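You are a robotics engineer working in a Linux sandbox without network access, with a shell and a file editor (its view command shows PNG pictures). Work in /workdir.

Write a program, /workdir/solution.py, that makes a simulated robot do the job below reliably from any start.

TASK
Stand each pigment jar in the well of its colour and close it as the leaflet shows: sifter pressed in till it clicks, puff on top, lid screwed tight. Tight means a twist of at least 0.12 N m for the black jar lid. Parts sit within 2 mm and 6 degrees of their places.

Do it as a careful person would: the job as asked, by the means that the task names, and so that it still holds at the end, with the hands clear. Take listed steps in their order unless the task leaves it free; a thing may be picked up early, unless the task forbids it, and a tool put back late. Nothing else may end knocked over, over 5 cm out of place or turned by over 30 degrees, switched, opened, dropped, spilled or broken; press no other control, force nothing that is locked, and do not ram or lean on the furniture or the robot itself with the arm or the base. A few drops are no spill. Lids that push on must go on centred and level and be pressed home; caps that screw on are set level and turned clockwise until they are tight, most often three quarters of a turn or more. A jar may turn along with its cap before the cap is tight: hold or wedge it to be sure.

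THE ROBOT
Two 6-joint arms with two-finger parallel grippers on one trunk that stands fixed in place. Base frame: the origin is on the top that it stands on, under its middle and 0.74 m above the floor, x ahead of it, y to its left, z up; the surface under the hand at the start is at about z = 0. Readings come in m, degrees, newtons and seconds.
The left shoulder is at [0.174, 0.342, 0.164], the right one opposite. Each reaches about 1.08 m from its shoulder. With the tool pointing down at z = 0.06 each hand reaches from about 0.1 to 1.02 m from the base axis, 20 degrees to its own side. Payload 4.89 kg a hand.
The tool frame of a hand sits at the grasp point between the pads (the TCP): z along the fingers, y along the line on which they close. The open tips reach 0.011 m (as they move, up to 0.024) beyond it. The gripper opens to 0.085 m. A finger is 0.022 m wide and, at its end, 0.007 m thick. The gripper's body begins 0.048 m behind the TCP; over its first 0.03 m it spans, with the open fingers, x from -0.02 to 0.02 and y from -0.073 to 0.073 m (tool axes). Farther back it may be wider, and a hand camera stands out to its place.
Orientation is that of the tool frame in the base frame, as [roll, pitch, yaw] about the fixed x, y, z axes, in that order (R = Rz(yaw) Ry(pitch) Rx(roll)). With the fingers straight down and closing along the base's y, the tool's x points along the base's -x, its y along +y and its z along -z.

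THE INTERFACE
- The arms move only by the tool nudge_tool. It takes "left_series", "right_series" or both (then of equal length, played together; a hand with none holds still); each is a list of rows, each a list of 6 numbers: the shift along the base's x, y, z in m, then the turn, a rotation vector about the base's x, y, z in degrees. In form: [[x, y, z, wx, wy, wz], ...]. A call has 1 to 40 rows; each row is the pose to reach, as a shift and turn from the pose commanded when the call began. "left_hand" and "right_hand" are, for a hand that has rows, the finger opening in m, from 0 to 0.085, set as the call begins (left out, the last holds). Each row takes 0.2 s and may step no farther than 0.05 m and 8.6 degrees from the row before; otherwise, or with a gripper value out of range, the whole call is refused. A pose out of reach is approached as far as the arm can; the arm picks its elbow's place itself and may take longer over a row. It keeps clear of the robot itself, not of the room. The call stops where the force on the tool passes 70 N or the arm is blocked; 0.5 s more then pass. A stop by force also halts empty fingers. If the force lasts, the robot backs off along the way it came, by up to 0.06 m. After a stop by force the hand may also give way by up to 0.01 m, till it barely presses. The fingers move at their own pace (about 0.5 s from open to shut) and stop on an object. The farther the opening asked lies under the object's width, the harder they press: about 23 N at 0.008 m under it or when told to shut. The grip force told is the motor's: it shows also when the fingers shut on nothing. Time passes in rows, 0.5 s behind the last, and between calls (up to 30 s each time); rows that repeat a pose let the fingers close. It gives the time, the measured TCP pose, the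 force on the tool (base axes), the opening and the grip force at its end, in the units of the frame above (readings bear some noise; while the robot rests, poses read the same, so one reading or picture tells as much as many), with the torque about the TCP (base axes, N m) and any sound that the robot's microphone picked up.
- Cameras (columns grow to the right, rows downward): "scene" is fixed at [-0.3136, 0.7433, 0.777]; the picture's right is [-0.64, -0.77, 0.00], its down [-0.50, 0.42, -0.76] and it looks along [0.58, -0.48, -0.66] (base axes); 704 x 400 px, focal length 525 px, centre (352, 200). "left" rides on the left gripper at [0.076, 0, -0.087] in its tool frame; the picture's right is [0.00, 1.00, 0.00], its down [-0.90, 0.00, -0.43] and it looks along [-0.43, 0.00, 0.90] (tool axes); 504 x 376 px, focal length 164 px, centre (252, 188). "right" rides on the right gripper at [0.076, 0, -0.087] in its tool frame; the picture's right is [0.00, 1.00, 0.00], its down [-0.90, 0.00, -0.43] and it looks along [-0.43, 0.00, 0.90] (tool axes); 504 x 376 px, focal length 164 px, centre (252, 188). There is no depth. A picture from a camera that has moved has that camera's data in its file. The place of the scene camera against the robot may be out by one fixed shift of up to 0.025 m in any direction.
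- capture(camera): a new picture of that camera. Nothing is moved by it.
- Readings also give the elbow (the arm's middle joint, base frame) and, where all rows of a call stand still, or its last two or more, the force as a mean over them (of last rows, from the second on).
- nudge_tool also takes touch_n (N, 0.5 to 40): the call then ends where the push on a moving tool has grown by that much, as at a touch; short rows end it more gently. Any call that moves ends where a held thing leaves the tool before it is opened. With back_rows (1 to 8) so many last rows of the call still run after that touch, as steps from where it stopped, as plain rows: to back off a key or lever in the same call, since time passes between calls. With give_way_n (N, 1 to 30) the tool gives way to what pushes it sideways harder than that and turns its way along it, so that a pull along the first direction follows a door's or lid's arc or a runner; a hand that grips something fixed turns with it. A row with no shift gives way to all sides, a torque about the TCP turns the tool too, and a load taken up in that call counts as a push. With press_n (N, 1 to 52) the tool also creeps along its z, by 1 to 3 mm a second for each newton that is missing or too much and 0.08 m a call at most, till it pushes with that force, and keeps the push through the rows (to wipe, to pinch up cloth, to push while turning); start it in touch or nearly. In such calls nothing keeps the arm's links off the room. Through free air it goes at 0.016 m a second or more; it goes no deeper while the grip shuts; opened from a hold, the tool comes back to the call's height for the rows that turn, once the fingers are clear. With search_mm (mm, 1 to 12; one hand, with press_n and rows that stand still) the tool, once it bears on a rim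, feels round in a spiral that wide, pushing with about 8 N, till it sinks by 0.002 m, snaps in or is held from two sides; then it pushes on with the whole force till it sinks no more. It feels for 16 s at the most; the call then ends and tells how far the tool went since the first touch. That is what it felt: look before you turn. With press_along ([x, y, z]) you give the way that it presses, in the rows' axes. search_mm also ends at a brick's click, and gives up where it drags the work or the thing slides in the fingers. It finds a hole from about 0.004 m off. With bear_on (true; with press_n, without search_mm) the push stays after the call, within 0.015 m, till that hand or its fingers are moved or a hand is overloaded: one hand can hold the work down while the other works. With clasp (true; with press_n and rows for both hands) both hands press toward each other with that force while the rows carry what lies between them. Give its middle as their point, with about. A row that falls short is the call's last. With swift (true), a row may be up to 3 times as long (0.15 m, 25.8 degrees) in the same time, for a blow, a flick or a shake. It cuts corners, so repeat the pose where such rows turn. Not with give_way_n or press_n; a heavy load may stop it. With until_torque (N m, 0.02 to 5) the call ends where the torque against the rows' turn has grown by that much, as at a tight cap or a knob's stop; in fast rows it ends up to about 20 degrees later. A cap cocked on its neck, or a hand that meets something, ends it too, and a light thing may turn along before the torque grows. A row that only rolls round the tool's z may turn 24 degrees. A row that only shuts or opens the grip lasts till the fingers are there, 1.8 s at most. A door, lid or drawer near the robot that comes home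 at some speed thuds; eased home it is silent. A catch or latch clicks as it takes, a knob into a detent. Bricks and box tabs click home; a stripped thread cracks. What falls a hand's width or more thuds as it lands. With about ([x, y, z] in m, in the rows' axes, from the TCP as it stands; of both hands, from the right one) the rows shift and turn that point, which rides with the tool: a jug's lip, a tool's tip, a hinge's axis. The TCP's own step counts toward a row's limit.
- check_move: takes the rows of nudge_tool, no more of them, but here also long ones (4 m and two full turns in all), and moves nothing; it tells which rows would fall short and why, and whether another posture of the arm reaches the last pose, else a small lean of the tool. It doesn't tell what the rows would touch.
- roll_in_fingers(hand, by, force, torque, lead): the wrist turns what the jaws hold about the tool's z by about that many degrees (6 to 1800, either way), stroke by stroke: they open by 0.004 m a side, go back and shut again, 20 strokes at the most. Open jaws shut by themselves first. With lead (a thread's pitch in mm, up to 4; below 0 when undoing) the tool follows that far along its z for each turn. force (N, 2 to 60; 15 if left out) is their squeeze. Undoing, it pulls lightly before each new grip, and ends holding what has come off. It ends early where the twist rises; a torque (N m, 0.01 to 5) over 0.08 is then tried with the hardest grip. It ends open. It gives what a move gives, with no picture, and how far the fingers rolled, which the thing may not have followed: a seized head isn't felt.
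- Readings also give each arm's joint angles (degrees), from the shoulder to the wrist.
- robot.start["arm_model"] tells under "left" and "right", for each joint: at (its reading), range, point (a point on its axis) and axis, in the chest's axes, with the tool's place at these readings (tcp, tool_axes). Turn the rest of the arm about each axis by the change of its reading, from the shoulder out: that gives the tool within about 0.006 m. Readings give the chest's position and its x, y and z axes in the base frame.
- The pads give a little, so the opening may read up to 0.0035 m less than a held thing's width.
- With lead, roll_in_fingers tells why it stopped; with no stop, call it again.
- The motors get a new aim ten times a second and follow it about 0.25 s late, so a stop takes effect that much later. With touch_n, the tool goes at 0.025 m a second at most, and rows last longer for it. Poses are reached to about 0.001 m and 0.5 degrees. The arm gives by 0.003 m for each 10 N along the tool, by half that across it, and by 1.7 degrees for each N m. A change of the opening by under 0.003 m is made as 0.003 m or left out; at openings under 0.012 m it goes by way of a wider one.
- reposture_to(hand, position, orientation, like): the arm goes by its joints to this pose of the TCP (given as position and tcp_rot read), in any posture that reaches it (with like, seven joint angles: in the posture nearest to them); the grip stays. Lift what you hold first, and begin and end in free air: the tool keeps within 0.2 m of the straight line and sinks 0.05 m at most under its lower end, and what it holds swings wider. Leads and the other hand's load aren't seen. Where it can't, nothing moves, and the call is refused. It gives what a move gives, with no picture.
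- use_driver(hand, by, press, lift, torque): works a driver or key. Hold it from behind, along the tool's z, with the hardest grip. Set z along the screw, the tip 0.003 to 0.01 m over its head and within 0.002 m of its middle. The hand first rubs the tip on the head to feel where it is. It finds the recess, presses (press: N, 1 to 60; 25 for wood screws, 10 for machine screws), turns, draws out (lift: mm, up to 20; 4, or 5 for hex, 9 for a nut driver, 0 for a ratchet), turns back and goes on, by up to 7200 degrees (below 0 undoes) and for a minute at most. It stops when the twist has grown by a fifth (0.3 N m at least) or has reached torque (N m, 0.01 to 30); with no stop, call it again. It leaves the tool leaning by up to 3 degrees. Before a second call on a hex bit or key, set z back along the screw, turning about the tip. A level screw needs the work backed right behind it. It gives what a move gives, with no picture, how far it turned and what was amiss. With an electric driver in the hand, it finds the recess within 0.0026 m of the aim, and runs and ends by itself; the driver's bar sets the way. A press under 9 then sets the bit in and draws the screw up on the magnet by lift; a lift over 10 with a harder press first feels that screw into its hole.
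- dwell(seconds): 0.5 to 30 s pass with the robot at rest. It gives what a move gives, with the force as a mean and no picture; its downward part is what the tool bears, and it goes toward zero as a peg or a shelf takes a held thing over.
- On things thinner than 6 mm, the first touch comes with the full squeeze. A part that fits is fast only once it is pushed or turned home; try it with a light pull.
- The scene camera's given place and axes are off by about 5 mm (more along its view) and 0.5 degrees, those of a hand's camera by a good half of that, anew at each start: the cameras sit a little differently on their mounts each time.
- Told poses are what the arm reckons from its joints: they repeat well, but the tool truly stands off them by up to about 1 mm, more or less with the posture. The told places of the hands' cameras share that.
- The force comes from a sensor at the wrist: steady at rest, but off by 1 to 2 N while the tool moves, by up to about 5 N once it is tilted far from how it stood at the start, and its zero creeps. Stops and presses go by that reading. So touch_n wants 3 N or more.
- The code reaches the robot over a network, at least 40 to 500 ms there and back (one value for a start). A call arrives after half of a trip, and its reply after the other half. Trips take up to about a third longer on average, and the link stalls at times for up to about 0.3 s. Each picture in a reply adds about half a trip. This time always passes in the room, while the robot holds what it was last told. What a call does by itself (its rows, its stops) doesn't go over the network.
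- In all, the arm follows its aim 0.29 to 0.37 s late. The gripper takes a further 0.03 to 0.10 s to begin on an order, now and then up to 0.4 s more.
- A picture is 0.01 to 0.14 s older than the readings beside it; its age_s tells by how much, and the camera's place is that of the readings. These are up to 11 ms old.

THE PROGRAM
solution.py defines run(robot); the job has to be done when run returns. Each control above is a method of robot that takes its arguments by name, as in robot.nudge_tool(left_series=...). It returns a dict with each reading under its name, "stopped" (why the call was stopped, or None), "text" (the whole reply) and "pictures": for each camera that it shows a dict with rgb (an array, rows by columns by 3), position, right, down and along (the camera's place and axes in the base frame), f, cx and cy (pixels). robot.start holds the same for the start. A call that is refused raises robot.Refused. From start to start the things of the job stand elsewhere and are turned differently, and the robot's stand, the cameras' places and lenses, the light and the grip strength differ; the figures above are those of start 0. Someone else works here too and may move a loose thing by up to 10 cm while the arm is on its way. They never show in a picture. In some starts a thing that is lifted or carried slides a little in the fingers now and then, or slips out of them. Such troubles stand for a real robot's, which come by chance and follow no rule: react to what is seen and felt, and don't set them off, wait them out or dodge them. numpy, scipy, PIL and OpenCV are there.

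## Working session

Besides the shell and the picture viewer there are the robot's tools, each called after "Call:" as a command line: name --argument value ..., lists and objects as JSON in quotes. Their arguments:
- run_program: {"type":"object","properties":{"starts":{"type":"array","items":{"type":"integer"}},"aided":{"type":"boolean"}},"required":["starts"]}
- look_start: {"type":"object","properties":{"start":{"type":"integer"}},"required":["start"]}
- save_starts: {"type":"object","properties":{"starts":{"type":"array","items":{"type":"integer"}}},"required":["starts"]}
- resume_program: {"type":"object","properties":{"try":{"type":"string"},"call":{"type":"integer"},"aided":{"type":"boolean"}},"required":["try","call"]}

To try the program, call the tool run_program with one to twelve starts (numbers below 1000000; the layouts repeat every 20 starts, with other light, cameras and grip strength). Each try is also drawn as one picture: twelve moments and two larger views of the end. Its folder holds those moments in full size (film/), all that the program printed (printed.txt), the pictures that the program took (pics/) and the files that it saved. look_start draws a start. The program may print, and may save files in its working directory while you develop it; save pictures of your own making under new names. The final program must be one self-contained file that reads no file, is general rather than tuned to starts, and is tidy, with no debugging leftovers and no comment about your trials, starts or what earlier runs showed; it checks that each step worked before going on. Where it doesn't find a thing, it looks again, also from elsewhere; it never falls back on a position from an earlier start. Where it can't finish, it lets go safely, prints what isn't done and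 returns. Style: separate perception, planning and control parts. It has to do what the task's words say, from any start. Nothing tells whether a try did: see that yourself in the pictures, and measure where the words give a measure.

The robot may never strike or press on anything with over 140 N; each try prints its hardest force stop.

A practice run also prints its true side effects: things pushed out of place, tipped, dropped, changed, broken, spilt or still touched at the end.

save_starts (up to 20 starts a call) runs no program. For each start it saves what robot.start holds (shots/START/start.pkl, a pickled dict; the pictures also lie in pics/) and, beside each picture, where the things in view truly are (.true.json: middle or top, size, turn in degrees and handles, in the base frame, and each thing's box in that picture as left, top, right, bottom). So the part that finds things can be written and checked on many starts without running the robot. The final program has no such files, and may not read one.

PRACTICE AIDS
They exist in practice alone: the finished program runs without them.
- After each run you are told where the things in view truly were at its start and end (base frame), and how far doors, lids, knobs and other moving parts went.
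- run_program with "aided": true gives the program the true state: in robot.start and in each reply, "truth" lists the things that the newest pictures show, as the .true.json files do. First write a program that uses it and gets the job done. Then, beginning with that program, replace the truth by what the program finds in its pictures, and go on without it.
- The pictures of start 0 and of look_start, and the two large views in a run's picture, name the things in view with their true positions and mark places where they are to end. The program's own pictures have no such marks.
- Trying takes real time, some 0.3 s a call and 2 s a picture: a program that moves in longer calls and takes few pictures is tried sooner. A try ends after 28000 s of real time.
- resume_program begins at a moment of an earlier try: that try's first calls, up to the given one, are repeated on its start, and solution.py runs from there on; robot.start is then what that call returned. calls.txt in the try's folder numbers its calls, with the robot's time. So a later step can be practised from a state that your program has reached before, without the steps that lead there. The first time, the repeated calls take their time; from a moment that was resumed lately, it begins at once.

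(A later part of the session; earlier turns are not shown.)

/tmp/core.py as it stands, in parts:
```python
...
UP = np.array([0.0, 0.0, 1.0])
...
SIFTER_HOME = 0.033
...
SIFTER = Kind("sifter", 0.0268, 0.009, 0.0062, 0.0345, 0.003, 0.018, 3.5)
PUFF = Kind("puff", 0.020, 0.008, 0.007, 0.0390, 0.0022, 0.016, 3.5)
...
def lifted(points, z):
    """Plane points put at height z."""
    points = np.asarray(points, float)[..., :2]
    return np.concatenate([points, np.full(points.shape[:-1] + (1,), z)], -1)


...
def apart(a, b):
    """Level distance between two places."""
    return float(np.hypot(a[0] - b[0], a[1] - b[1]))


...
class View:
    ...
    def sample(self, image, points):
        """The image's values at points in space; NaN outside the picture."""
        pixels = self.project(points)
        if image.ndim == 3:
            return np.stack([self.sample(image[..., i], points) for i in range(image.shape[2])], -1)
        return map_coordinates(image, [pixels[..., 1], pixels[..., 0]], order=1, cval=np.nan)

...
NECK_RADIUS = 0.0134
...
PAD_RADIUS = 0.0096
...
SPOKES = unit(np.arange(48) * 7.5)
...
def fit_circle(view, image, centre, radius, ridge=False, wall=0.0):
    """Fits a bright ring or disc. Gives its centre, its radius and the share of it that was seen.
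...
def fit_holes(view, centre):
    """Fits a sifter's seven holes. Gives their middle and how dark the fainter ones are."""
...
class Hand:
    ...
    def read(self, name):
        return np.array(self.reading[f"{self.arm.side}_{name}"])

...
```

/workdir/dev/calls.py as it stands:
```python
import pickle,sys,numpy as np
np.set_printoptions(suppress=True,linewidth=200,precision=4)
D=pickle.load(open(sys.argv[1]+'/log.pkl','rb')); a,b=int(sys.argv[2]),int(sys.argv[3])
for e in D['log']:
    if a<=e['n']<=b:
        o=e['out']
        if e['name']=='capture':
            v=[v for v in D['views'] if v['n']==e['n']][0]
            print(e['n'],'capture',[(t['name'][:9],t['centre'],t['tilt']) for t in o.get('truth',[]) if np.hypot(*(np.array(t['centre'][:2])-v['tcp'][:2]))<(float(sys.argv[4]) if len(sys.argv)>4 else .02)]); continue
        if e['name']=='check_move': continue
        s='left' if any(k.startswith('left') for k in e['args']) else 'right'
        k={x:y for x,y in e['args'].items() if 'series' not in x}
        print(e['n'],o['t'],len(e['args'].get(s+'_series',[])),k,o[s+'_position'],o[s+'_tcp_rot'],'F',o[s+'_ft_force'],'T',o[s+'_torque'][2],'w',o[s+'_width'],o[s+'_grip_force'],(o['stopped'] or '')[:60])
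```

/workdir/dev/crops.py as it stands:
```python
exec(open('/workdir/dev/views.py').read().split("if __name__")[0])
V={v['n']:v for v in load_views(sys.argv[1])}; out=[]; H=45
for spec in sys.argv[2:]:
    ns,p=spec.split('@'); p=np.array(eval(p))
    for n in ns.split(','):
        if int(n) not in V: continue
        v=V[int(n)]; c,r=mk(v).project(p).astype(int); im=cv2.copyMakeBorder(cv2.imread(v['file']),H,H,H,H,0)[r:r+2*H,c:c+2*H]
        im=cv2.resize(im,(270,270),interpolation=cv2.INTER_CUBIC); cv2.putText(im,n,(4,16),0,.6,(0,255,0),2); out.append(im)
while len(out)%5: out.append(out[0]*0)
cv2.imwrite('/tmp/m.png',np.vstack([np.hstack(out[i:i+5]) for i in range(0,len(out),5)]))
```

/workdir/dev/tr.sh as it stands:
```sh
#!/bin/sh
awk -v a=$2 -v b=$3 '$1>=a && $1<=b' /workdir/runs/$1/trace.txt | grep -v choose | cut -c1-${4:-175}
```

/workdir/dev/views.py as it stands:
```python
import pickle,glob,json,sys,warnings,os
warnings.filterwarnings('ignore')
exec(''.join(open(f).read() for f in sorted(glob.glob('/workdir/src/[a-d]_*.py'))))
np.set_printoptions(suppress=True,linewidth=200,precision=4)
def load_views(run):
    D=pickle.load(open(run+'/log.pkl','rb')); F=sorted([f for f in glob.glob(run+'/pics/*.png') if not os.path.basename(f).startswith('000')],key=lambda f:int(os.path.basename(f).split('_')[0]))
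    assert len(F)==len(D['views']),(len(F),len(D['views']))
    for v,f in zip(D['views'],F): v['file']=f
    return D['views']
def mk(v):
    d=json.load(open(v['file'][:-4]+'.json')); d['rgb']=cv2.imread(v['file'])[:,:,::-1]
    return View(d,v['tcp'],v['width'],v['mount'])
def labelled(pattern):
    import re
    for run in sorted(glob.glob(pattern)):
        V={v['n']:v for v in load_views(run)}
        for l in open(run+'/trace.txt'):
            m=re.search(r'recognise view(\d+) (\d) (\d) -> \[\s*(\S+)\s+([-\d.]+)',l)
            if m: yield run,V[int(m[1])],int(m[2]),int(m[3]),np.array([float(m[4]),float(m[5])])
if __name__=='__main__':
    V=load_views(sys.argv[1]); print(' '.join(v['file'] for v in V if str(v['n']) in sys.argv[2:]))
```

```bash
cd /workdir && dev/tr.sh 017_start100 585 613 200; dev/tr.sh 017_start100 668 697 200; python dev/calls.py runs/017_start100 592 606 0.03 | cut -c1-330; for f in $(grep -l "set False" runs/017_start*/trace.txt); do echo $f; grep -A8 "set False" $f | cut -c1-160 | head -9; done
```

```text
 591  999.5    approach lid(0.2821 -0.1378 0.0040 y0) Pose(0.2821 -0.1378 0.0364 y300 l0) -> [lid(0.2822 -0.1377 0.0040 y0), Pose(0.2822 -0.1377 0.0364 y300 l0)]
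 591  999.5 take lid(0.2822 -0.1377 0.0040 y0) Pose(0.2822 -0.1377 0.0364 y300 l0)
 598 1011.2    recognise view598 3 4 -> [0.3075 0.1502]
 598 1011.2 set_down [0.3075 0.1502 0.0345] Pose(0.3075 0.1497 0.0669 y330 l0) 0.0470
 600 1019.3    set False -0.0038
 600 1019.3 !! SETBACK in set_down the lid did not go into its place
 600 1019.3 let_go
 600 1019.3 put_back Load(part=Part(kind=Kind(name='lid', width=0.034, height=0.0215, mark=0.0215, seat=0.0345, bite=0.0095, squeeze=0.02, push=3.5), foot=array([ 0.2822, -0.1377,  0.004 ]), yaw=0.0, 
 605 1029.8 seek_block
 612 1037.7    recognise view612 3 5 -> None
 612 1037.7    recognise view612 3 4 -> None
 612 1037.7 !! SETBACK in take_stock the well does not look as it should
 612 1037.7 let_go
 668 1115.4    recognise view668 3 5 -> None
 668 1115.4    recognise view668 3 4 -> None
 668 1115.4 !! SETBACK in take_stock the well does not look as it should
 668 1115.4 let_go
 670 1121.2 bring 4
 670 1121.2    seek_part lid 4 -> lid(0.2198 -0.1745 0.0040 y0)
 676 1129.0    approach lid(0.2198 -0.1745 0.0040 y0) Pose(0.2198 -0.1745 0.0364 y300 l0) -> [lid(0.2200 -0.1746 0.0040 y0), Pose(0.2200 -0.1746 0.0364 y300 l0)]
 676 1129.0 take lid(0.2200 -0.1746 0.0040 y0) Pose(0.2200 -0.1746 0.0364 y300 l0)
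 683 1141.3    recognise view683 4 4 -> [0.3677 0.1332]
 683 1141.3 set_down [0.3677 0.1332 0.0345] Pose(0.3672 0.1335 0.0669 y330 l0) 0.0470
 685 1149.4    set False -0.0035
 685 1149.4 !! SETBACK in set_down the lid did not go into its place
 685 1149.4 let_go
 685 1149.4 put_back Load(part=Part(kind=Kind(name='lid', width=0.034, height=0.0215, mark=0.0215, seat=0.0345, bite=0.0095, squeeze=0.02, push=3.5), foot=array([ 0.22  , -0.1746,  0.004 ]), yaw=0.0, 
 690 1160.5 seek_block
 697 1167.5    recognise view697 4 5 -> None
 697 1167.5    recognise view697 4 4 -> None
 697 1167.5 !! SETBACK in take_stock the well does not look as it should
 697 1167.5 let_go
592 1001.3 4 {} [0.2814, -0.1374, 0.0632] [-179.9, -0.1, 119.9] F [0.4, 0.4, 1.2] T -0.02 w 0.0429 0.0 
593 1004.0 10 {'touch_n': 3.5} [0.2821, -0.1379, 0.0365] [-179.9, -0.1, 119.9] F [0.5, 0.1, 1.1] T -0.01 w 0.0429 0.1 
594 1005.8 4 {'left_hand': 0.02} [0.2821, -0.1379, 0.0366] [-179.9, -0.1, 119.9] F [0.6, 0.0, 1.4] T -0.02 w 0.0339 40.5 
595 1007.8 6 {} [0.2819, -0.1374, 0.1047] [-179.9, -0.1, 119.9] F [0.4, 0.6, -0.1] T -0.05 w 0.0339 40.4 
597 1011.2 13 {} [0.3739, 0.112, 0.1043] [179.9, 0.1, 150.0] F [0.3, -0.5, -0.1] T -0.04 w 0.0339 41.1 
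598 capture [('sponge pu', [0.369, 0.132, 0.043], 0), ('pink pigm', [0.368, 0.132, 0.024], 0)]
599 1013.8 8 {} [0.3076, 0.1505, 0.0898] [180.0, 0.1, 149.9] F [0.6, 0.1, 0.8] T -0.02 w 0.0339 40.4 
600 1019.3 24 {'touch_n': 3.5} [0.3079, 0.1501, 0.0633] [-179.9, 0.0, 149.9] F [-0.6, -1.1, 1.7] T -0.01 w 0.0339 40.5 
601 1021.0 5 {} [0.3073, 0.15, 0.1045] [179.9, 0.1, 149.9] F [0.3, 0.7, 0.0] T -0.04 w 0.0339 41.0 
602 1025.2 17 {} [0.2824, -0.1378, 0.0574] [179.8, 0.0, 120.0] F [0.1, 0.7, 2.3] T -0.01 w 0.0339 40.3 
603 1026.3 23 {'touch_n': 3.5} [0.2824, -0.1378, 0.0574] [179.8, 0.0, 120.0] F [0.7, 0.5, 1.7] T -0.02 w 0.0339 41.0 stopped in row 3 (left hand): the force on the tool changed 
604 1027.9 3 {'left_hand': 0.0429} [0.2824, -0.1378, 0.0573] [179.8, 0.0, 120.0] F [0.5, 0.6, 1.0] T -0.02 w 0.0429 0.1 
605 1029.8 6 {} [0.2822, -0.1379, 0.11] [179.8, 0.1, 120.0] F [0.3, 0.5, 0.4] T -0.04 w 0.0429 0.1 
runs/017_start100/trace.txt
 600 1019.3    set False -0.0038
 600 1019.3 !! SETBACK in set_down the lid did not go into its place
 600 1019.3 let_go
 600 1019.3 put_back Load(part=Part(kind=Kind(name='lid', width=0.034, height=0.0215, mark=0.0215, seat=0.0345, bite=0.0095, squeeze=0.02, push=3.5), foot=array
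 605 1029.8 seek_block
 609 1034.1    choose fn -> [Pose(0.3074 0.1497 0.0800 y330 l0)]
 612 1037.7    recognise view612 3 5 -> None
 612 1037.7    recognise view612 3 4 -> None
 612 1037.7 !! SETBACK in take_stock the well does not look as it should
runs/017_start103/trace.txt
 660 1217.0    set False -0.0038
 660 1217.0 !! SETBACK in set_down the lid did not go into its place
 660 1217.0 let_go
 660 1217.0 put_back Load(part=Part(kind=Kind(name='lid', width=0.034, height=0.0215, mark=0.0215, seat=0.0345, bite=0.0095, squeeze=0.02, push=3.5), foot=array
 665 1232.2 seek_block
 669 1236.2    choose fn -> [Pose(0.2260 0.1219 0.0800 y315 l0)]
 672 1240.8    recognise view672 3 5 -> None
 672 1240.8    recognise view672 3 4 -> [0.226 0.121]
 672 1240.8    take_stock 3 5 -> False
```

```bash
cd /workdir && cat > dev/inhand.py <<'EOF'
exec(open('/workdir/dev/views.py').read().split("if __name__")[0])
import re
out=[]
for spec in sys.argv[1:]:
    run,ns=spec.split(':'); V={v['n']:v for v in load_views('runs/'+run)}
    for n in ns.split(','):
        im=cv2.imread(V[int(n)]['file'])[175:295,192:312]
        im=cv2.resize(im,(300,300),interpolation=cv2.INTER_CUBIC); cv2.putText(im,run[9:]+':'+n,(4,16),0,.6,(0,255,0),2); out.append(im)
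while len(out)%5: out.append(out[0]*0)
cv2.imwrite('/tmp/m.png',np.vstack([np.hstack(out[i:i+5]) for i in range(0,len(out),5)]))
EOF
for s in 100 103; do grep -B1 "set_down \[.*0.0345\].* 0.0470" runs/017_start$s/trace.txt | grep recognise | awk '{printf "%s,",$1}'; echo; done
cat > dev/puffs.py <<'EOF'
exec(open('/workdir/dev/views.py').read().split("if __name__")[0])
import re
R=[]
for run in sorted(glob.glob(sys.argv[1])):
    V={v['n']:v for v in load_views(run)}; last=None
    for l in open(run+'/trace.txt'):
        m=re.search(r' set (True|False) (\S+)',l)
        if m: last=float(m[2])*1000
        m=re.search(r'recognise view(\d+) (\d) 4 -> \[\s*(\S+)\s+([-\d.]+)',l)
        if m and last is not None and V[int(m[1])]['width']>.025 and V[int(m[1])]['width']<.031:
            v=V[int(m[1])]; view=mk(v); ax=np.array([float(m[3]),float(m[4])])
            puff,r,seen=fit_circle(view, view.tan, lifted(ax, PUFF.seat + PUFF.mark), PUFF.width / 2)
            T=[t for t in v['truth'] if 'sponge' in t['name'] and apart(t['centre'],ax)<.01]
            R.append((run[9:],v['n'],round(last,1),round(apart(puff,ax)*1000,2),T[0]['tilt'] if T else -1,T[0]['foot_top_z'] if T else None))
print(np.percentile([r[3] for r in R],[10,50,90,100]))
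for r in R:
    if r[2]>2.1 or r[3]>1.0 or r[4]>0: print(r)
EOF
python dev/puffs.py 'runs/01[57]_start*'; grep -B6 -A14 "puff did not go" runs/017_start*/trace.txt | cut -c6-170
```

```text
419,480,539,598,683,
481,542,600,658,685,742,
[0.184 0.41  0.73  0.97 ]
('start13', 626, 0.1, 0.74, 180, [0.039, 0.047])
('start103', 467, 2.8, 0.29, 0, [0.039, 0.047])
017_start103/trace.txt- 377  653.6    choose fn -> [Pose(0.4014 -0.0980 0.0337 y300 l0), Pose(0.3283 0.1678 0.0647 y345 l0)]
017_start103/trace.txt- 382  662.3    approach puff(0.4014 -0.0980 0.0080 y0) Pose(0.4014 -0.0980 0.0337 y300 l0) -> [puff(0.4013 -0.0978 0.0080 y0), Pose(0.4013 -0.
017_start103/trace.txt- 382  662.3 take puff(0.4013 -0.0978 0.0080 y0) Pose(0.4013 -0.0978 0.0337 y300 l0)
017_start103/trace.txt- 389  675.5    recognise view389 2 3 -> [0.3282 0.1677]
017_start103/trace.txt- 389  675.5 set_down [0.3282 0.1677 0.039 ] Pose(0.3283 0.1678 0.0647 y345 l0) 0.0435
017_start103/trace.txt- 392  683.1    set True 0.0031
017_start103/trace.txt: 392  683.1 !! SETBACK in set_down the puff did not go into its place
017_start103/trace.txt- 392  683.1 let_go
017_start103/trace.txt- 392  683.1 put_back Load(part=Part(kind=Kind(name='puff', width=0.02, height=0.008, mark=0.007, seat=0.039, bite=0.0022, squeeze=0.016, push=
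017_start103/trace.txt- 398  698.0 seek_block
017_start103/trace.txt- 402  701.7    choose fn -> [Pose(0.3279 0.1682 0.0800 y345 l0)]
017_start103/trace.txt- 405  704.9    recognise view405 2 4 -> None
017_start103/trace.txt- 405  704.9    recognise view405 2 3 -> [0.3284 0.1675]
017_start103/trace.txt- 405  704.9    take_stock 2 4 -> False
017_start103/trace.txt- 405  704.9 bring 2
017_start103/trace.txt- 405  704.9    seek_part puff 2 -> puff(0.4030 -0.1011 0.0080 y0)
017_start103/trace.txt- 406  704.9    choose fn -> [Pose(0.4030 -0.1011 0.0337 y285 l0), Pose(0.3279 0.1682 0.0647 y345 l0)]
017_start103/trace.txt- 411  716.2    approach puff(0.4030 -0.1011 0.0080 y0) Pose(0.4030 -0.1011 0.0337 y285 l0) -> [puff(0.4011 -0.0980 0.0080 y0), Pose(0.4011 -0.
017_start103/trace.txt- 411  716.2 take puff(0.4011 -0.0980 0.0080 y0) Pose(0.4011 -0.0980 0.0337 y285 l0)
017_start103/trace.txt- 418  729.2    recognise view418 2 3 -> [0.3284 0.1677]
017_start103/trace.txt- 418  729.2 set_down [0.3284 0.1677 0.039 ] Pose(0.3279 0.1682 0.0647 y345 l0) 0.0435
```

```bash
cd /workdir && python dev/inhand.py 017_start100:419,480,539,598,683 017_start103:481,542,600,658,742; python dev/calls.py runs/017_start103 389 393 0.03 | cut -c1-250; python dev/calls.py runs/017_start103 460 467 0.03 | cut -c1-250;  python dev/calls.py runs/017_start103 658 665 0.03 | cut -c1-250
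```

```text
389 capture [('sponge pu', [0.402, 0.148, 0.073], 0)]
390 678.4 8 {} [0.3285, 0.1674, 0.0798] [179.9, 0.0, 165.0] F [0.3, 0.7, -0.6] T 0.0 w 0.018 9.4 
391 681.7 17 {'touch_n': 3.5} [0.3286, 0.1672, 0.0681] [179.9, 0.0, 165.0] F [1.3, 0.3, 0.8] T 0.0 w 0.018 8.9 stopped in row 13 (left hand): the force on the tool changed
392 683.1 7 {'touch_n': 3.5} [0.3286, 0.1672, 0.0681] [179.9, 0.0, 165.0] F [1.2, 0.1, 1.1] T 0.01 w 0.018 9.1 stopped in row 3 (left hand): the force on the tool changed 
393 685.0 5 {} [0.3284, 0.1672, 0.0974] [179.9, 0.0, 165.0] F [0.4, -0.4, 0.3] T -0.02 w 0.018 9.1 
460 802.5 8 {} [0.2875, 0.1112, 0.0794] [-179.8, -0.3, 150.1] F [1.7, -0.5, 0.1] T -0.01 w 0.018 8.9 
461 805.8 17 {'touch_n': 3.5} [0.2873, 0.1117, 0.0677] [-179.8, -0.3, 150.1] F [1.3, -0.6, 1.1] T -0.01 w 0.018 9.2 stopped in row 13 (left hand): the force on the tool changed
462 807.2 7 {'touch_n': 3.5} [0.2873, 0.1116, 0.0677] [-179.8, -0.3, 150.1] F [0.9, -0.5, 0.9] T -0.01 w 0.018 9.1 stopped in row 3 (left hand): the force on the tool changed 
463 808.9 3 {'left_hand': 0.028999999999999998} [0.2873, 0.1116, 0.0677] [-179.8, -0.2, 150.1] F [1.1, -0.3, 0.2] T -0.01 w 0.0293 0.0 
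464 810.8 5 {} [0.2873, 0.1114, 0.0979] [-179.8, -0.2, 150.1] F [0.4, 0.5, -0.6] T -0.03 w 0.0293 0.0 
466 813.1 6 {} [0.3537, 0.0735, 0.0979] [-179.8, 0.1, 149.6] F [-0.1, -0.3, -0.6] T -0.01 w 0.0293 0.2 
467 capture []
658 capture []
659 1211.3 8 {} [0.2257, 0.121, 0.0889] [-180.0, 0.0, 135.2] F [1.0, -0.7, 0.3] T 0.0 w 0.0331 37.1 
660 1217.0 24 {'touch_n': 3.5} [0.2257, 0.1209, 0.0628] [-180.0, 0.0, 135.2] F [0.4, -0.7, 0.4] T -0.02 w 0.0331 36.6 
661 1218.9 5 {} [0.2253, 0.121, 0.104] [-180.0, 0.0, 135.2] F [0.7, -0.3, -0.3] T -0.04 w 0.0331 37.0 
662 1223.2 17 {} [0.3353, -0.1388, 0.0562] [-179.9, 0.0, 135.2] F [0.7, -0.6, 0.0] T 0.01 w 0.0331 36.9 
663 1228.2 23 {'touch_n': 3.5} [0.3351, -0.1387, 0.0296] [-179.9, 0.0, 135.2] F [0.8, -0.9, 0.6] T 0.0 w 0.0331 36.7 stopped in row 21 (left hand): the force on the tool changed
664 1229.9 3 {'left_hand': 0.0421} [0.335, -0.1387, 0.0295] [-179.9, 0.0, 135.2] F [1.0, -0.8, 0.3] T 0.01 w 0.042 0.0 
665 1232.2 7 {} [0.3348, -0.1386, 0.1098] [-179.9, 0.0, 135.2] F [0.2, -1.1, -0.5] T -0.04 w 0.0424 0.0 
```

View /tmp/m.png

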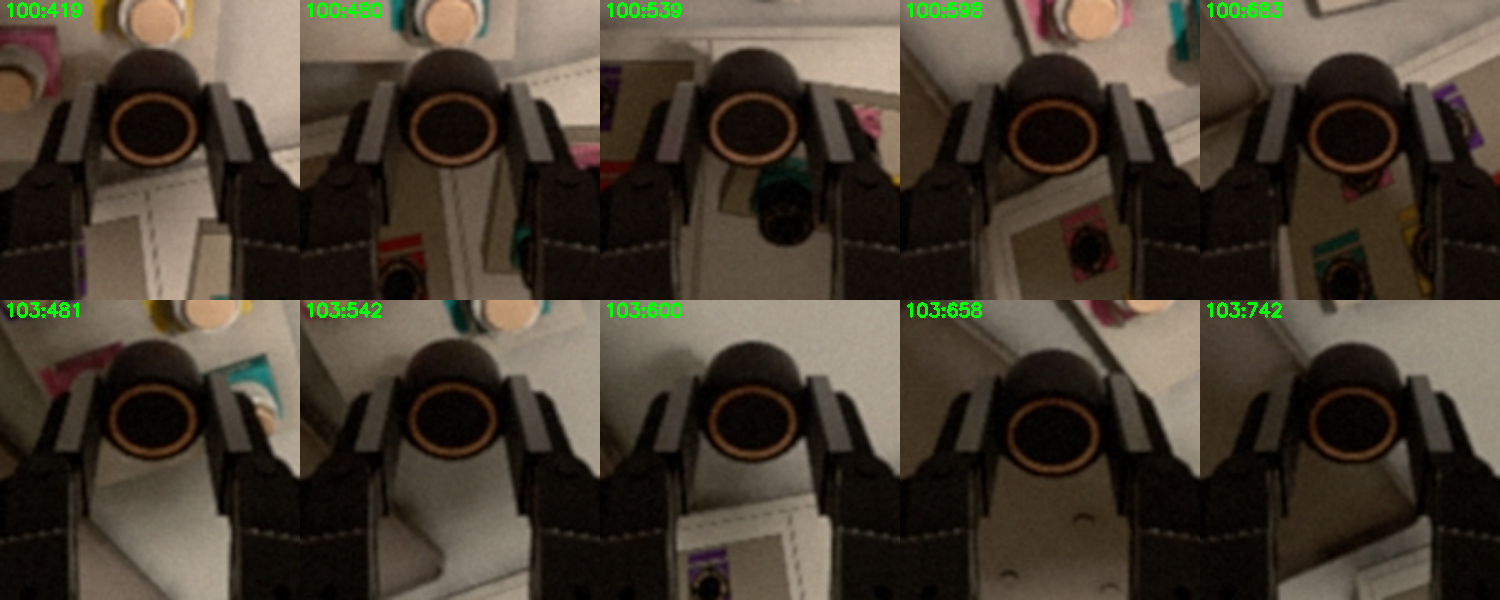

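```bash
cd /workdir && grep -n "" runs/017_start100/calls.txt | sed -n '1,3p;596,603p' | cut -c1-150; cat > solution.py <<'EOF'
import numpy as np
def run(robot):
    def show(tag,o):
        print(tag,np.round(o['left_position'],4),o['left_tcp_rot'],o['left_ft_force'],o['left_torque'],o['stopped'])
    def jar(tag):
        o=robot.capture(camera='scene'); print(tag,[(t['name'],t['centre'],t['yaw']) for t in o['truth'] if 'purple' in t['name']])
        o=robot.capture(camera='left'); print(tag,[(t['name'],t['centre'],t['yaw']) for t in o['truth'] if 'purple' in t['name']])
    show('start',robot.start)
    show('down',robot.nudge_tool(left_series=[[0,0,-0.0012*k,0,0,0] for k in range(1,6)],touch_n=3.5))
    show('turn',robot.nudge_tool(left_series=[[0,0,0,0,0,8*k] for k in range(1,6)]))
    show('up',robot.nudge_tool(left_series=[[0,0,0.003*k,0,0,0] for k in range(1,14)]))
    show('dwell',robot.dwell(seconds=1))
    show('aside',robot.nudge_tool(left_series=[[0.01*k,-0.005*k,0,0,0,0] for k in range(1,6)]))
    jar('end')
EOF
```

```text
1:1 2.3 s nudge_tool
2:2 5.5 s nudge_tool
3:3 7.0 s nudge_tool
596:596 1007.9 s check_move
597:597 1011.2 s nudge_tool
598:598 1011.3 s capture
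599:599 1013.8 s nudge_tool
600:600 1019.3 s nudge_tool
601:601 1021.0 s nudge_tool
602:602 1025.2 s nudge_tool
603:603 1026.3 s nudge_tool
```

Call:
resume_program --try "017_start100" --call 600 --aided true

```text
start 100: the program ran to its end; ended at 1029 s after 7 calls; force stops 0; side effects: pj lid4 is still touched; picture: runs/018_start100/film.png
truly, at the start (base frame, m): jar block middle [0.346, 0.17, 0.01], turned -15.0 degrees; red pigment jar middle [0.258, 0.506, 0.018], turned -90.0 degrees; sponge puff middle [0.351, -0.027, 0.012], turned -91.0 degrees; yellow pigment jar middle [0.196, 0.543, 0.018], turned -90.0 degrees; sponge puff middle [0.351, -0.102, 0.012], turned -91.0 degrees; teal pigment jar middle [0.259, 0.431, 0.018], turned -90.0 degrees; sponge puff middle [0.35, -0.177, 0.012], turned -91.0 degrees; purple pigment jar middle [0.197, 0.393, 0.018], turned -90.0 degrees; sponge puff middle [0.413, -0.065, 0.012], turned -91.0 degrees; pink pigment jar middle [0.197, 0.468, 0.018], turned -90.0 degrees; sponge puff middle [0.412, -0.14, 0.012], turned -91.0 degrees; white sifter middle [0.326, 0.544, 0.009], turned -90.0 degrees; black jar lid middle [0.221, -0.026, 0.015], turned -91.0 degrees; white sifter middle [0.327, 0.469, 0.009], turned -90.0 degrees; black jar lid middle [0.221, -0.101, 0.015], turned -91.0 degrees; white sifter middle [0.327, 0.394, 0.009], turned -90.0 degrees
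truly, at the end (base frame, m): jar block middle [0.346, 0.173, 0.01], turned -11.0 degrees; red pigment jar middle [0.291, 0.216, 0.024], turned -102.0 degrees; yellow pigment jar middle [0.352, 0.204, 0.024], turned -102.0 degrees; teal pigment jar middle [0.412, 0.192, 0.024], turned -102.0 degrees; sponge puff middle [0.371, 0.137, 0.043], turned -71.0 degrees; purple pigment jar middle [0.309, 0.149, 0.024], turned -100.0 degrees; pink pigment jar middle [0.371, 0.137, 0.024], turned -101.0 degrees; sponge puff middle [0.31, 0.15, 0.043], turned -66.0 degrees; white sifter middle [0.309, 0.149, 0.038], turned -160.0 degrees; black jar lid middle [0.412, 0.192, 0.039], turned -27.0 degrees; black jar lid middle [0.352, 0.204, 0.039], turned -43.0 degrees; white sifter middle [0.371, 0.137, 0.038], turned -161.0 degrees; black jar lid middle [0.291, 0.216, 0.039], turned -59.0 degrees; black jar lid middle [0.359, 0.124, 0.084], turned -46.0 degrees; leaflet middle [0.568, 0.215, 0.133], turned -90.0 degrees; right pigment jar tray middle [0.313, -0.102, 0.007], turned -91.0 degrees
start [0.3078 0.1501 0.0632] [-179.9, 0.0, 149.9] [-0.6, -1.1, 1.7] [-0.01, 0.11, -0.01] None
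down [0.3077 0.15   0.0632] [-180.0, 0.0, 149.9] [-0.1, -0.1, 1.6] [-0.01, 0.05, -0.01] stopped in row 3 (left hand): the force on the tool changed by as much as was asked; the commanded pose now lies on the row's line, as far along as the tool got
turn [0.3075 0.1497 0.0631] [-179.9, -0.3, -170.9] [-0.2, -2.3, 1.0] [-0.18, 0.1, -0.55] None
up [0.3074 0.1502 0.102 ] [179.9, -0.2, -170.2] [0.6, 0.4, 0.1] [-0.05, 0.07, -0.04] None
dwell [0.3074 0.1502 0.1019] [179.8, -0.2, -170.2] [0.7, 0.4, 0.0] [-0.06, 0.08, -0.04] None
aside [0.3576 0.125  0.102 ] [-179.9, 0.0, -170.2] [-0.1, 0.6, 0.5] [-0.08, -0.03, -0.04] None
end [('purple pigment jar', [0.309, 0.149, 0.024], -100.0)]
end [('purple pigment jar', [0.309, 0.149, 0.024], -100.0)]
```

```bash
cd /workdir && python dev/slides.py 'runs/017_start*' | grep -v "dz [23]\.[0-9] .*" | cut -c1-260; grep SETBACK runs/017_start*/trace.txt | grep -v start100 | cut -c10-120
```

```text
start100 take# 19  lid 591 dz -3.8  w33.9/40 w33.9/40 w33.9/41 w33.9/40 w33.9/40@63.3 w33.9/41 w33.9/40 w33.9/41@57.4 w42.9/0 w42.9/0 w85.1/0
start100 take# 20  lid 676 dz -3.5  w33.9/41 w33.9/41 w33.9/40 w33.9/41 w33.9/41@63.6 w33.9/41 w33.9/41 w33.9/41@57.7 w42.9/0 w42.9/0 w85.1/0
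start101 take# 3 teal jar 107 dz None  w34.0/24 w34.0/0 w43.2/0 w43.2/0 w84.8/0
start103 take# 1 red jar 65 dz 17.6  w34.0/36 w34.0/37 w34.0/37 [[0.6 0.4 5.7] t1] w26.8/36 w26.8/36@58.9 w26.8/36@59.0 w26.8/36 w26.8/36 w26.8/36@49.6 w26.8/36@49.5 w36.0/0 w36.0/0
start103 take# 21  lid 651 dz -3.8  w33.6/37 w33.1/37 w33.1/36 w33.1/37 w33.1/37@62.8 w33.1/37 w33.1/37 w33.1/37@29.6 w42.0/0 w42.4/0 w85.2/0
start13 take# 5 pink jar 152 dz 7.2  w34.0/27 w34.0/27 w34.0/26 [[-1.6  0.9  5. ] t9] w34.0/27 w34.0/27@48.4 w34.0/26@48.4 w34.0/26 w27.3/24 w27.3/24@49.3 w26.9/23@48.9 w35.9/0 w35.9/0
start13 take# 16  puff 431 dz None  w18.5/7 w18.5/6 w18.5/6 [[-0.  -0.3  0.2] t0] w18.5/7 w18.5/7@33.4 w27.9/0 w27.9/0 w85.3/0
start101/trace.txt: 111  224.0 !! SETBACK in take the part slipped out of the fingers
start103/trace.txt:  75  134.0 !! SETBACK in set_down the jar did not go into its place
start103/trace.txt: 392  683.1 !! SETBACK in set_down the puff did not go into its place
start103/trace.txt: 660 1217.0 !! SETBACK in set_down the lid did not go into its place
start106/trace.txt: 287  536.5 !! SETBACK in approach the sifter was moved
start106/trace.txt: 296  553.8 !! SETBACK in approach the sifter was moved
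start110/trace.txt: 134  232.5 !! SETBACK in approach the jar was moved
start114/trace.txt: 256  492.3 !! SETBACK in approach the sifter was moved
start13/trace.txt: 162  297.1 !! SETBACK in set_down the jar did not go into its place
start13/trace.txt: 416  722.7 !! SETBACK in bring the well does not look as it should
start13/trace.txt: 438  758.9 !! SETBACK in bring the well does not look as it should
start7/trace.txt: 336  655.1 !! SETBACK in approach the puff was moved
start9/trace.txt: 105  175.8 !! SETBACK in approach the jar was moved
```

```bash
cd /workdir && dev/tr.sh 017_start13 400 470 170 | grep -v choose; dev/tr.sh 017_start101 100 130 170 | grep -v choose; python dev/calls.py runs/017_start101 110 113 0.05 | cut -c1-300; dev/tr.sh 017_start106 280 305 150 | grep -v choose
```

```text
 402  696.6    approach puff(0.4415 -0.1411 0.0080 y0) Pose(0.4415 -0.1411 0.0337 y315 l0) -> [puff(0.4414 -0.1412 0.0080 y0), Pose(0.4414 -0.1412 0.0337 y315 l0)]
 402  696.6 take puff(0.4414 -0.1412 0.0080 y0) Pose(0.4414 -0.1412 0.0337 y315 l0)
 409  709.9    recognise view409 3 3 -> [0.4274 0.1917]
 409  709.9 set_down [0.4274 0.1917 0.039 ] Pose(0.4275 0.1912 0.0647 y345 l0) 0.0435
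 411  716.4    set True 0.0012
 416  722.7    recognise view416 3 4 -> None
 416  722.7 !! SETBACK in bring the well does not look as it should
 416  722.7 let_go
 418  726.3 seek_block
 425  733.0    recognise view425 3 4 -> None
 425  733.0    recognise view425 3 3 -> [0.4367 0.1856]
 425  733.0    take_stock 3 4 -> False
 425  733.0 bring 3
 425  733.0    seek_part puff 3 -> puff(0.3778 -0.1756 0.0080 y0)
 431  745.0    approach puff(0.3778 -0.1756 0.0080 y0) Pose(0.3778 -0.1756 0.0337 y315 l0) -> [puff(0.3777 -0.1756 0.0080 y0), Pose(0.3777 -0.1756 0.0337 y315 l0)]
 431  745.0 take puff(0.3777 -0.1756 0.0080 y0) Pose(0.3777 -0.1756 0.0337 y315 l0)
 438  758.9    recognise view438 3 3 -> None
 438  758.9 !! SETBACK in bring the well does not look as it should
 438  758.9 let_go
 438  758.9 put_back Load(part=Part(kind=Kind(name='puff', width=0.02, height=0.008, mark=0.007, seat=0.039, bite=0.0022, squeeze=0.016, push=3.5), foot=array([ 0.3777, -
 442  772.2 seek_block
 449  780.4    recognise view449 3 4 -> [0.4276 0.1916]
 449  780.4    take_stock 3 4 -> True
 449  780.4 bring 4
 449  780.4    seek_part puff 4 -> puff(0.3777 -0.1756 0.0080 y0)
 455  792.7    approach puff(0.3777 -0.1756 0.0080 y0) Pose(0.3777 -0.1756 0.0337 y315 l0) -> [puff(0.3774 -0.1756 0.0080 y0), Pose(0.3774 -0.1756 0.0337 y315 l0)]
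 455  792.7 take puff(0.3774 -0.1756 0.0080 y0) Pose(0.3774 -0.1756 0.0337 y315 l0)
 462  806.4    recognise view462 4 3 -> [0.3786 0.2289]
 462  806.4 set_down [0.3786 0.2289 0.039 ] Pose(0.3779 0.2290 0.0647 y345 l0) 0.0435
 464  812.8    set True 0.0018
 469  818.6    recognise view469 4 4 -> [0.3786 0.2286]
 469  818.6 bring 0
 469  818.6    seek_part lid 0 -> lid(0.3146 -0.0605 0.0040 y0)
 100  204.1    recognise view100 1 1 -> [0.2445 0.1624]
 100  204.1 bring 2
 100  204.1    seek_part jar 2 -> tealjar(0.3121 0.4359 0.0040 y4)
 107  214.2    approach tealjar(0.3121 0.4359 0.0040 y4) Pose(0.3121 0.4359 0.0349 y4 l0) -> [tealjar(0.3118 0.4360 0.0040 y4), Pose(0.3118 0.4360 0.0349 y4 l0)]
 107  214.2 take tealjar(0.3118 0.4360 0.0040 y4) Pose(0.3118 0.4360 0.0349 y4 l0)
 111  224.0 !! SETBACK in take the part slipped out of the fingers
 111  224.0 let_go
 113  227.6 seek_block
 120  236.8    recognise view120 2 1 -> None
 120  236.8    recognise view120 2 0 -> [0.1828 0.1583]
 120  236.8    take_stock 2 1 -> False
 120  236.8 bring 2
 122  241.3 survey Pose(0.4000 0.4600 0.1700 y0 l0)
 124  246.2    seek_part jar 2 -> tealjar(0.3116 0.4357 0.0040 y4)
 130  255.2    approach tealjar(0.3116 0.4357 0.0040 y4) Pose(0.3116 0.4357 0.0349 y4 l0) -> [tealjar(0.3117 0.4357 0.0040 y4), Pose(0.3117 0.4357 0.0349 y4 l0)]
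 130  255.2 take tealjar(0.3117 0.4357 0.0040 y4) Pose(0.3117 0.4357 0.0349 y4 l0)
110 221.8 4 {'left_hand': 0.02} [0.312, 0.436, 0.035] [-179.9, 0.1, -175.9] F [0.1, -1.0, 1.3] T 0.02 w 0.034 24.4 
111 224.0 6 {} [0.3116, 0.4358, 0.0902] [-179.9, 0.0, -175.9] F [-0.2, -0.7, -0.4] T 0.0 w 0.034 0.2 
112 225.8 3 {'left_hand': 0.043000000000000003} [0.3117, 0.4358, 0.0901] [-179.9, 0.0, -175.9] F [-0.5, -0.3, -0.6] T 0.0 w 0.0432 0.1 
113 227.6 4 {} [0.3119, 0.4355, 0.1096] [-179.9, 0.0, -175.9] F [-0.1, -0.3, 0.0] T -0.01 w 0.0432 0.0 
 280  525.4 bring 4
 280  525.4    seek_part sifter 4 -> sifter(0.3721 0.4995 0.0040 y0)
 287  536.5 !! SETBACK in approach the sifter was moved
 287  536.5 let_go
 289  540.9 bring 4
 290  540.9 survey Pose(0.4000 0.4600 0.1700 y-25 l0)
 292  545.0    seek_part sifter 4 -> sifter(0.3445 0.1805 0.0385 y0)
 296  553.8 !! SETBACK in approach the sifter was moved
 296  553.8 let_go
 298  558.4 bring 4
 298  558.4    seek_part sifter 4 -> sifter(0.2877 0.4617 0.0040 y0)
 304  567.4    approach sifter(0.2877 0.4617 0.0040 y0) Pose(0.2885 0.4625 0.0304 y45 l5) -> [sifter(0.2876 0.4618 0.0040 y0), Pose(0.2884 0.4626 0.03
 304  567.4 take sifter(0.2876 0.4618 0.0040 y0) Pose(0.2884 0.4626 0.0304 y45 l5)
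```

```bash
cd /workdir && cat > dev/t_pad.py <<'EOF'
exec(open('/workdir/dev/views.py').read().split("if __name__")[0])
from multiprocessing import Pool
def stats(view,axis):
    top = lifted(axis, SIFTER_HOME + SIFTER.height)
    neck, radius, neck_seen = fit_circle(view, np.exp(view.white - view.vivid), top, NECK_RADIUS)
    puff, pr, puff_seen = fit_circle(view, view.tan, lifted(neck, PUFF.seat + PUFF.mark), PUFF.width / 2)
    tan, white = (np.median(view.sample(view.warm, neck + SPOKES * ring)) for ring in (0.006, 0.012))
    return [neck_seen,1000*radius,puff_seen,1000*pr,tan-white,1000*apart(puff,neck),fit_holes(view,top-UP*.003)[1]]
def one(run):
    return [[stage,int(run.split('start')[1]),v['n']]+stats(mk(v),ax) for _,v,well,stage,ax in labelled(run) if stage in (3,4)]
V={v['n']:v for v in load_views('runs/017_start13')}
for n in (416,425,438,449): print(n,np.array(stats(mk(V[n]),np.array([0.4274,0.1917]))))
with Pool(2) as p: R=np.array(sum(p.map(one,sorted(glob.glob(sys.argv[1]))),[]))
for st in (3,4):
    r=R[R[:,0]==st]; print(st,len(r)); print(np.percentile(r[:,3:],[0,2,10,50,90,98,100],axis=0))
EOF
python dev/t_pad.py 'runs/01[57]_start*'; python dev/crops.py runs/017_start13 416,425,438,449,469@0.4274,0.1917,0.045
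```

```text
416 [ 1.     13.4818  0.5833 11.2508  0.1419  1.9325  0.0933]
425 [ 1.     13.477   0.5833 11.1432  0.144   2.0326  0.1112]
438 [ 1.     13.4634  0.6042 11.2898  0.1406  2.0108  0.1016]
449 [ 1.     13.4519  0.9375  9.6187  0.3049  0.4097  0.077 ]
3 127
[[ 0.2083 13.28    0.      8.1155 -0.0374  0.      0.0955]
 [ 0.2608 13.3039  0.      8.7113 -0.0173  0.      0.1488]
 [ 1.     13.3563  0.      9.254  -0.0106  0.      0.2557]
 [ 1.     13.4385  0.4792 10.      0.      0.3588  0.5457]
 [ 1.     13.5994  0.6458 10.8947  0.0143  2.5043  0.7433]
 [ 1.     13.7309  1.     13.0233  0.048   3.168   0.8831]
 [ 1.     13.9505  1.     13.0301  0.0692  4.9371  0.9289]]
4 242
[[ 0.7917 13.3454  0.7917  9.5578  0.1015  0.0463  0.0105]
 [ 0.93   13.3693  0.875   9.6217  0.1309  0.0893  0.0171]
 [ 1.     13.4138  0.9167  9.6606  0.1734  0.1945  0.0219]
 [ 1.     13.5042  1.      9.7506  0.2853  0.421   0.0408]
 [ 1.     13.6918  1.      9.9507  0.3101  0.7119  0.0695]
 [ 1.     13.8463  1.     10.0536  0.321   0.8661  0.0897]
 [ 1.     13.9336  1.     10.3116  0.3321  1.4967  0.1242]]
```

View /tmp/m.png

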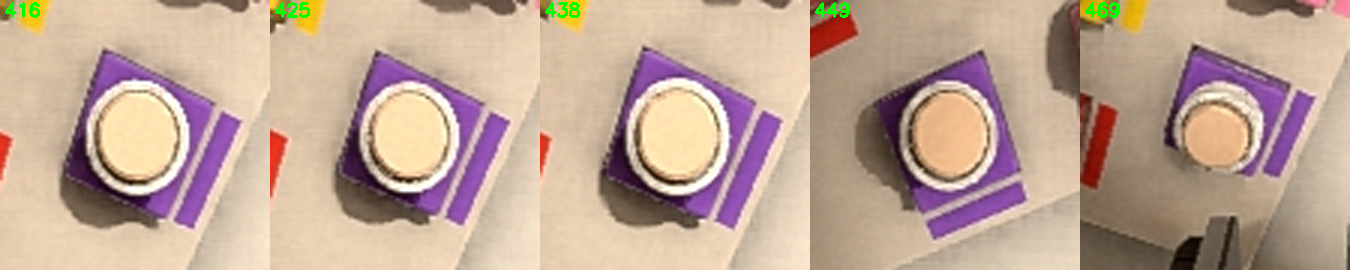

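```bash
cd /workdir && cat > /tmp/t.py <<'EOF'
exec(open('/workdir/dev/views.py').read().split("if __name__")[0])
from multiprocessing import Pool
def stats(view,axis):
    top = lifted(axis, SIFTER_HOME + SIFTER.height)
    neck, radius, neck_seen = fit_circle(view, np.exp(view.white - view.vivid), top, NECK_RADIUS)
    out=[]
    for im in (view.tan,np.exp(view.light),view.warm.clip(0,.3),np.exp(view.light)*view.warm.clip(0,.12)):
        puff, pr, seen = fit_circle(view, im, lifted(neck, PUFF.seat + PUFF.mark), PAD_RADIUS)
        out+=[seen,1000*pr,1000*apart(puff,neck)]
    return out
def one(run):
    return [stats(mk(v),ax) for _,v,well,stage,ax in labelled(run) if stage==4]
V={v['n']:v for v in load_views('runs/017_start13')}
np.set_printoptions(precision=2)
for n in (416,425,438,449): print(n,np.array(stats(mk(V[n]),np.array([0.4274,0.1917]))))
V={v['n']:v for v in load_views('runs/015_start13')}
for n in (429,453,466,481,504): print('askew',n,np.array(stats(mk(V[n]),np.array([0.316,0.1987]))))
with Pool(2) as p: R=np.array(sum(p.map(one,sorted(glob.glob('runs/01[57]_start*'))),[]))
print(np.percentile(R,[0,2,10,50,90,98,100],axis=0))
EOF
python /tmp/t.py
```

```text
416 [ 1.    9.92  0.43  1.    9.61  0.36  1.   10.94  0.19  0.85 10.45  0.71]
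425 [ 1.    9.91  0.61  0.96  9.55  0.56  0.92 10.91  0.28  0.77 10.59  0.66]
438 [ 1.    9.97  0.53  0.98  9.6   0.42  0.96 10.89  0.14  0.77 10.38  0.77]
449 [ 0.92  9.61  0.41  0.98  9.69  0.49  1.   10.93  0.25  0.79 10.41  0.63]
askew 429 [ 0.9  10.2   2.05  0.77  9.95  2.24  0.62 10.75  1.97  0.77 10.47  1.81]
askew 453 [ 0.81 10.33  1.85  0.71 10.39  2.79  0.67 11.21  1.13  0.6  11.15  0.79]
askew 466 [ 0.9  10.21  2.04  0.71 10.15  2.53  0.65 10.77  2.16  0.71 10.46  1.9 ]
askew 481 [ 0.83 10.13  2.06  0.69  9.85  2.15  0.5  10.88  1.98  0.71 10.21  2.64]
askew 504 [ 0.9  10.28  2.13  0.73 10.32  2.79  0.62 10.81  1.83  0.65 10.55  2.04]
[[ 0.79  9.56  0.05  0.    9.23  0.    0.71 10.49  0.01  0.42  9.67  0.04]
 [ 0.89  9.61  0.1   0.    9.3   0.    0.73 10.59  0.02  0.54  9.82  0.06]
 [ 0.94  9.65  0.19  0.85  9.41  0.11  0.81 10.68  0.07  0.62 10.02  0.13]
 [ 1.    9.73  0.42  0.96  9.54  0.32  0.92 10.84  0.21  0.77 10.52  0.39]
 [ 1.    9.94  0.72  1.    9.62  0.56  1.   10.96  0.37  0.94 11.07  0.94]
 [ 1.   10.06  0.86  1.    9.8   0.72  1.   11.46  0.48  1.   11.74  1.15]
 [ 1.   10.32  1.5   1.    9.95  0.85  1.   11.67  0.59  1.   12.25  1.39]]
```

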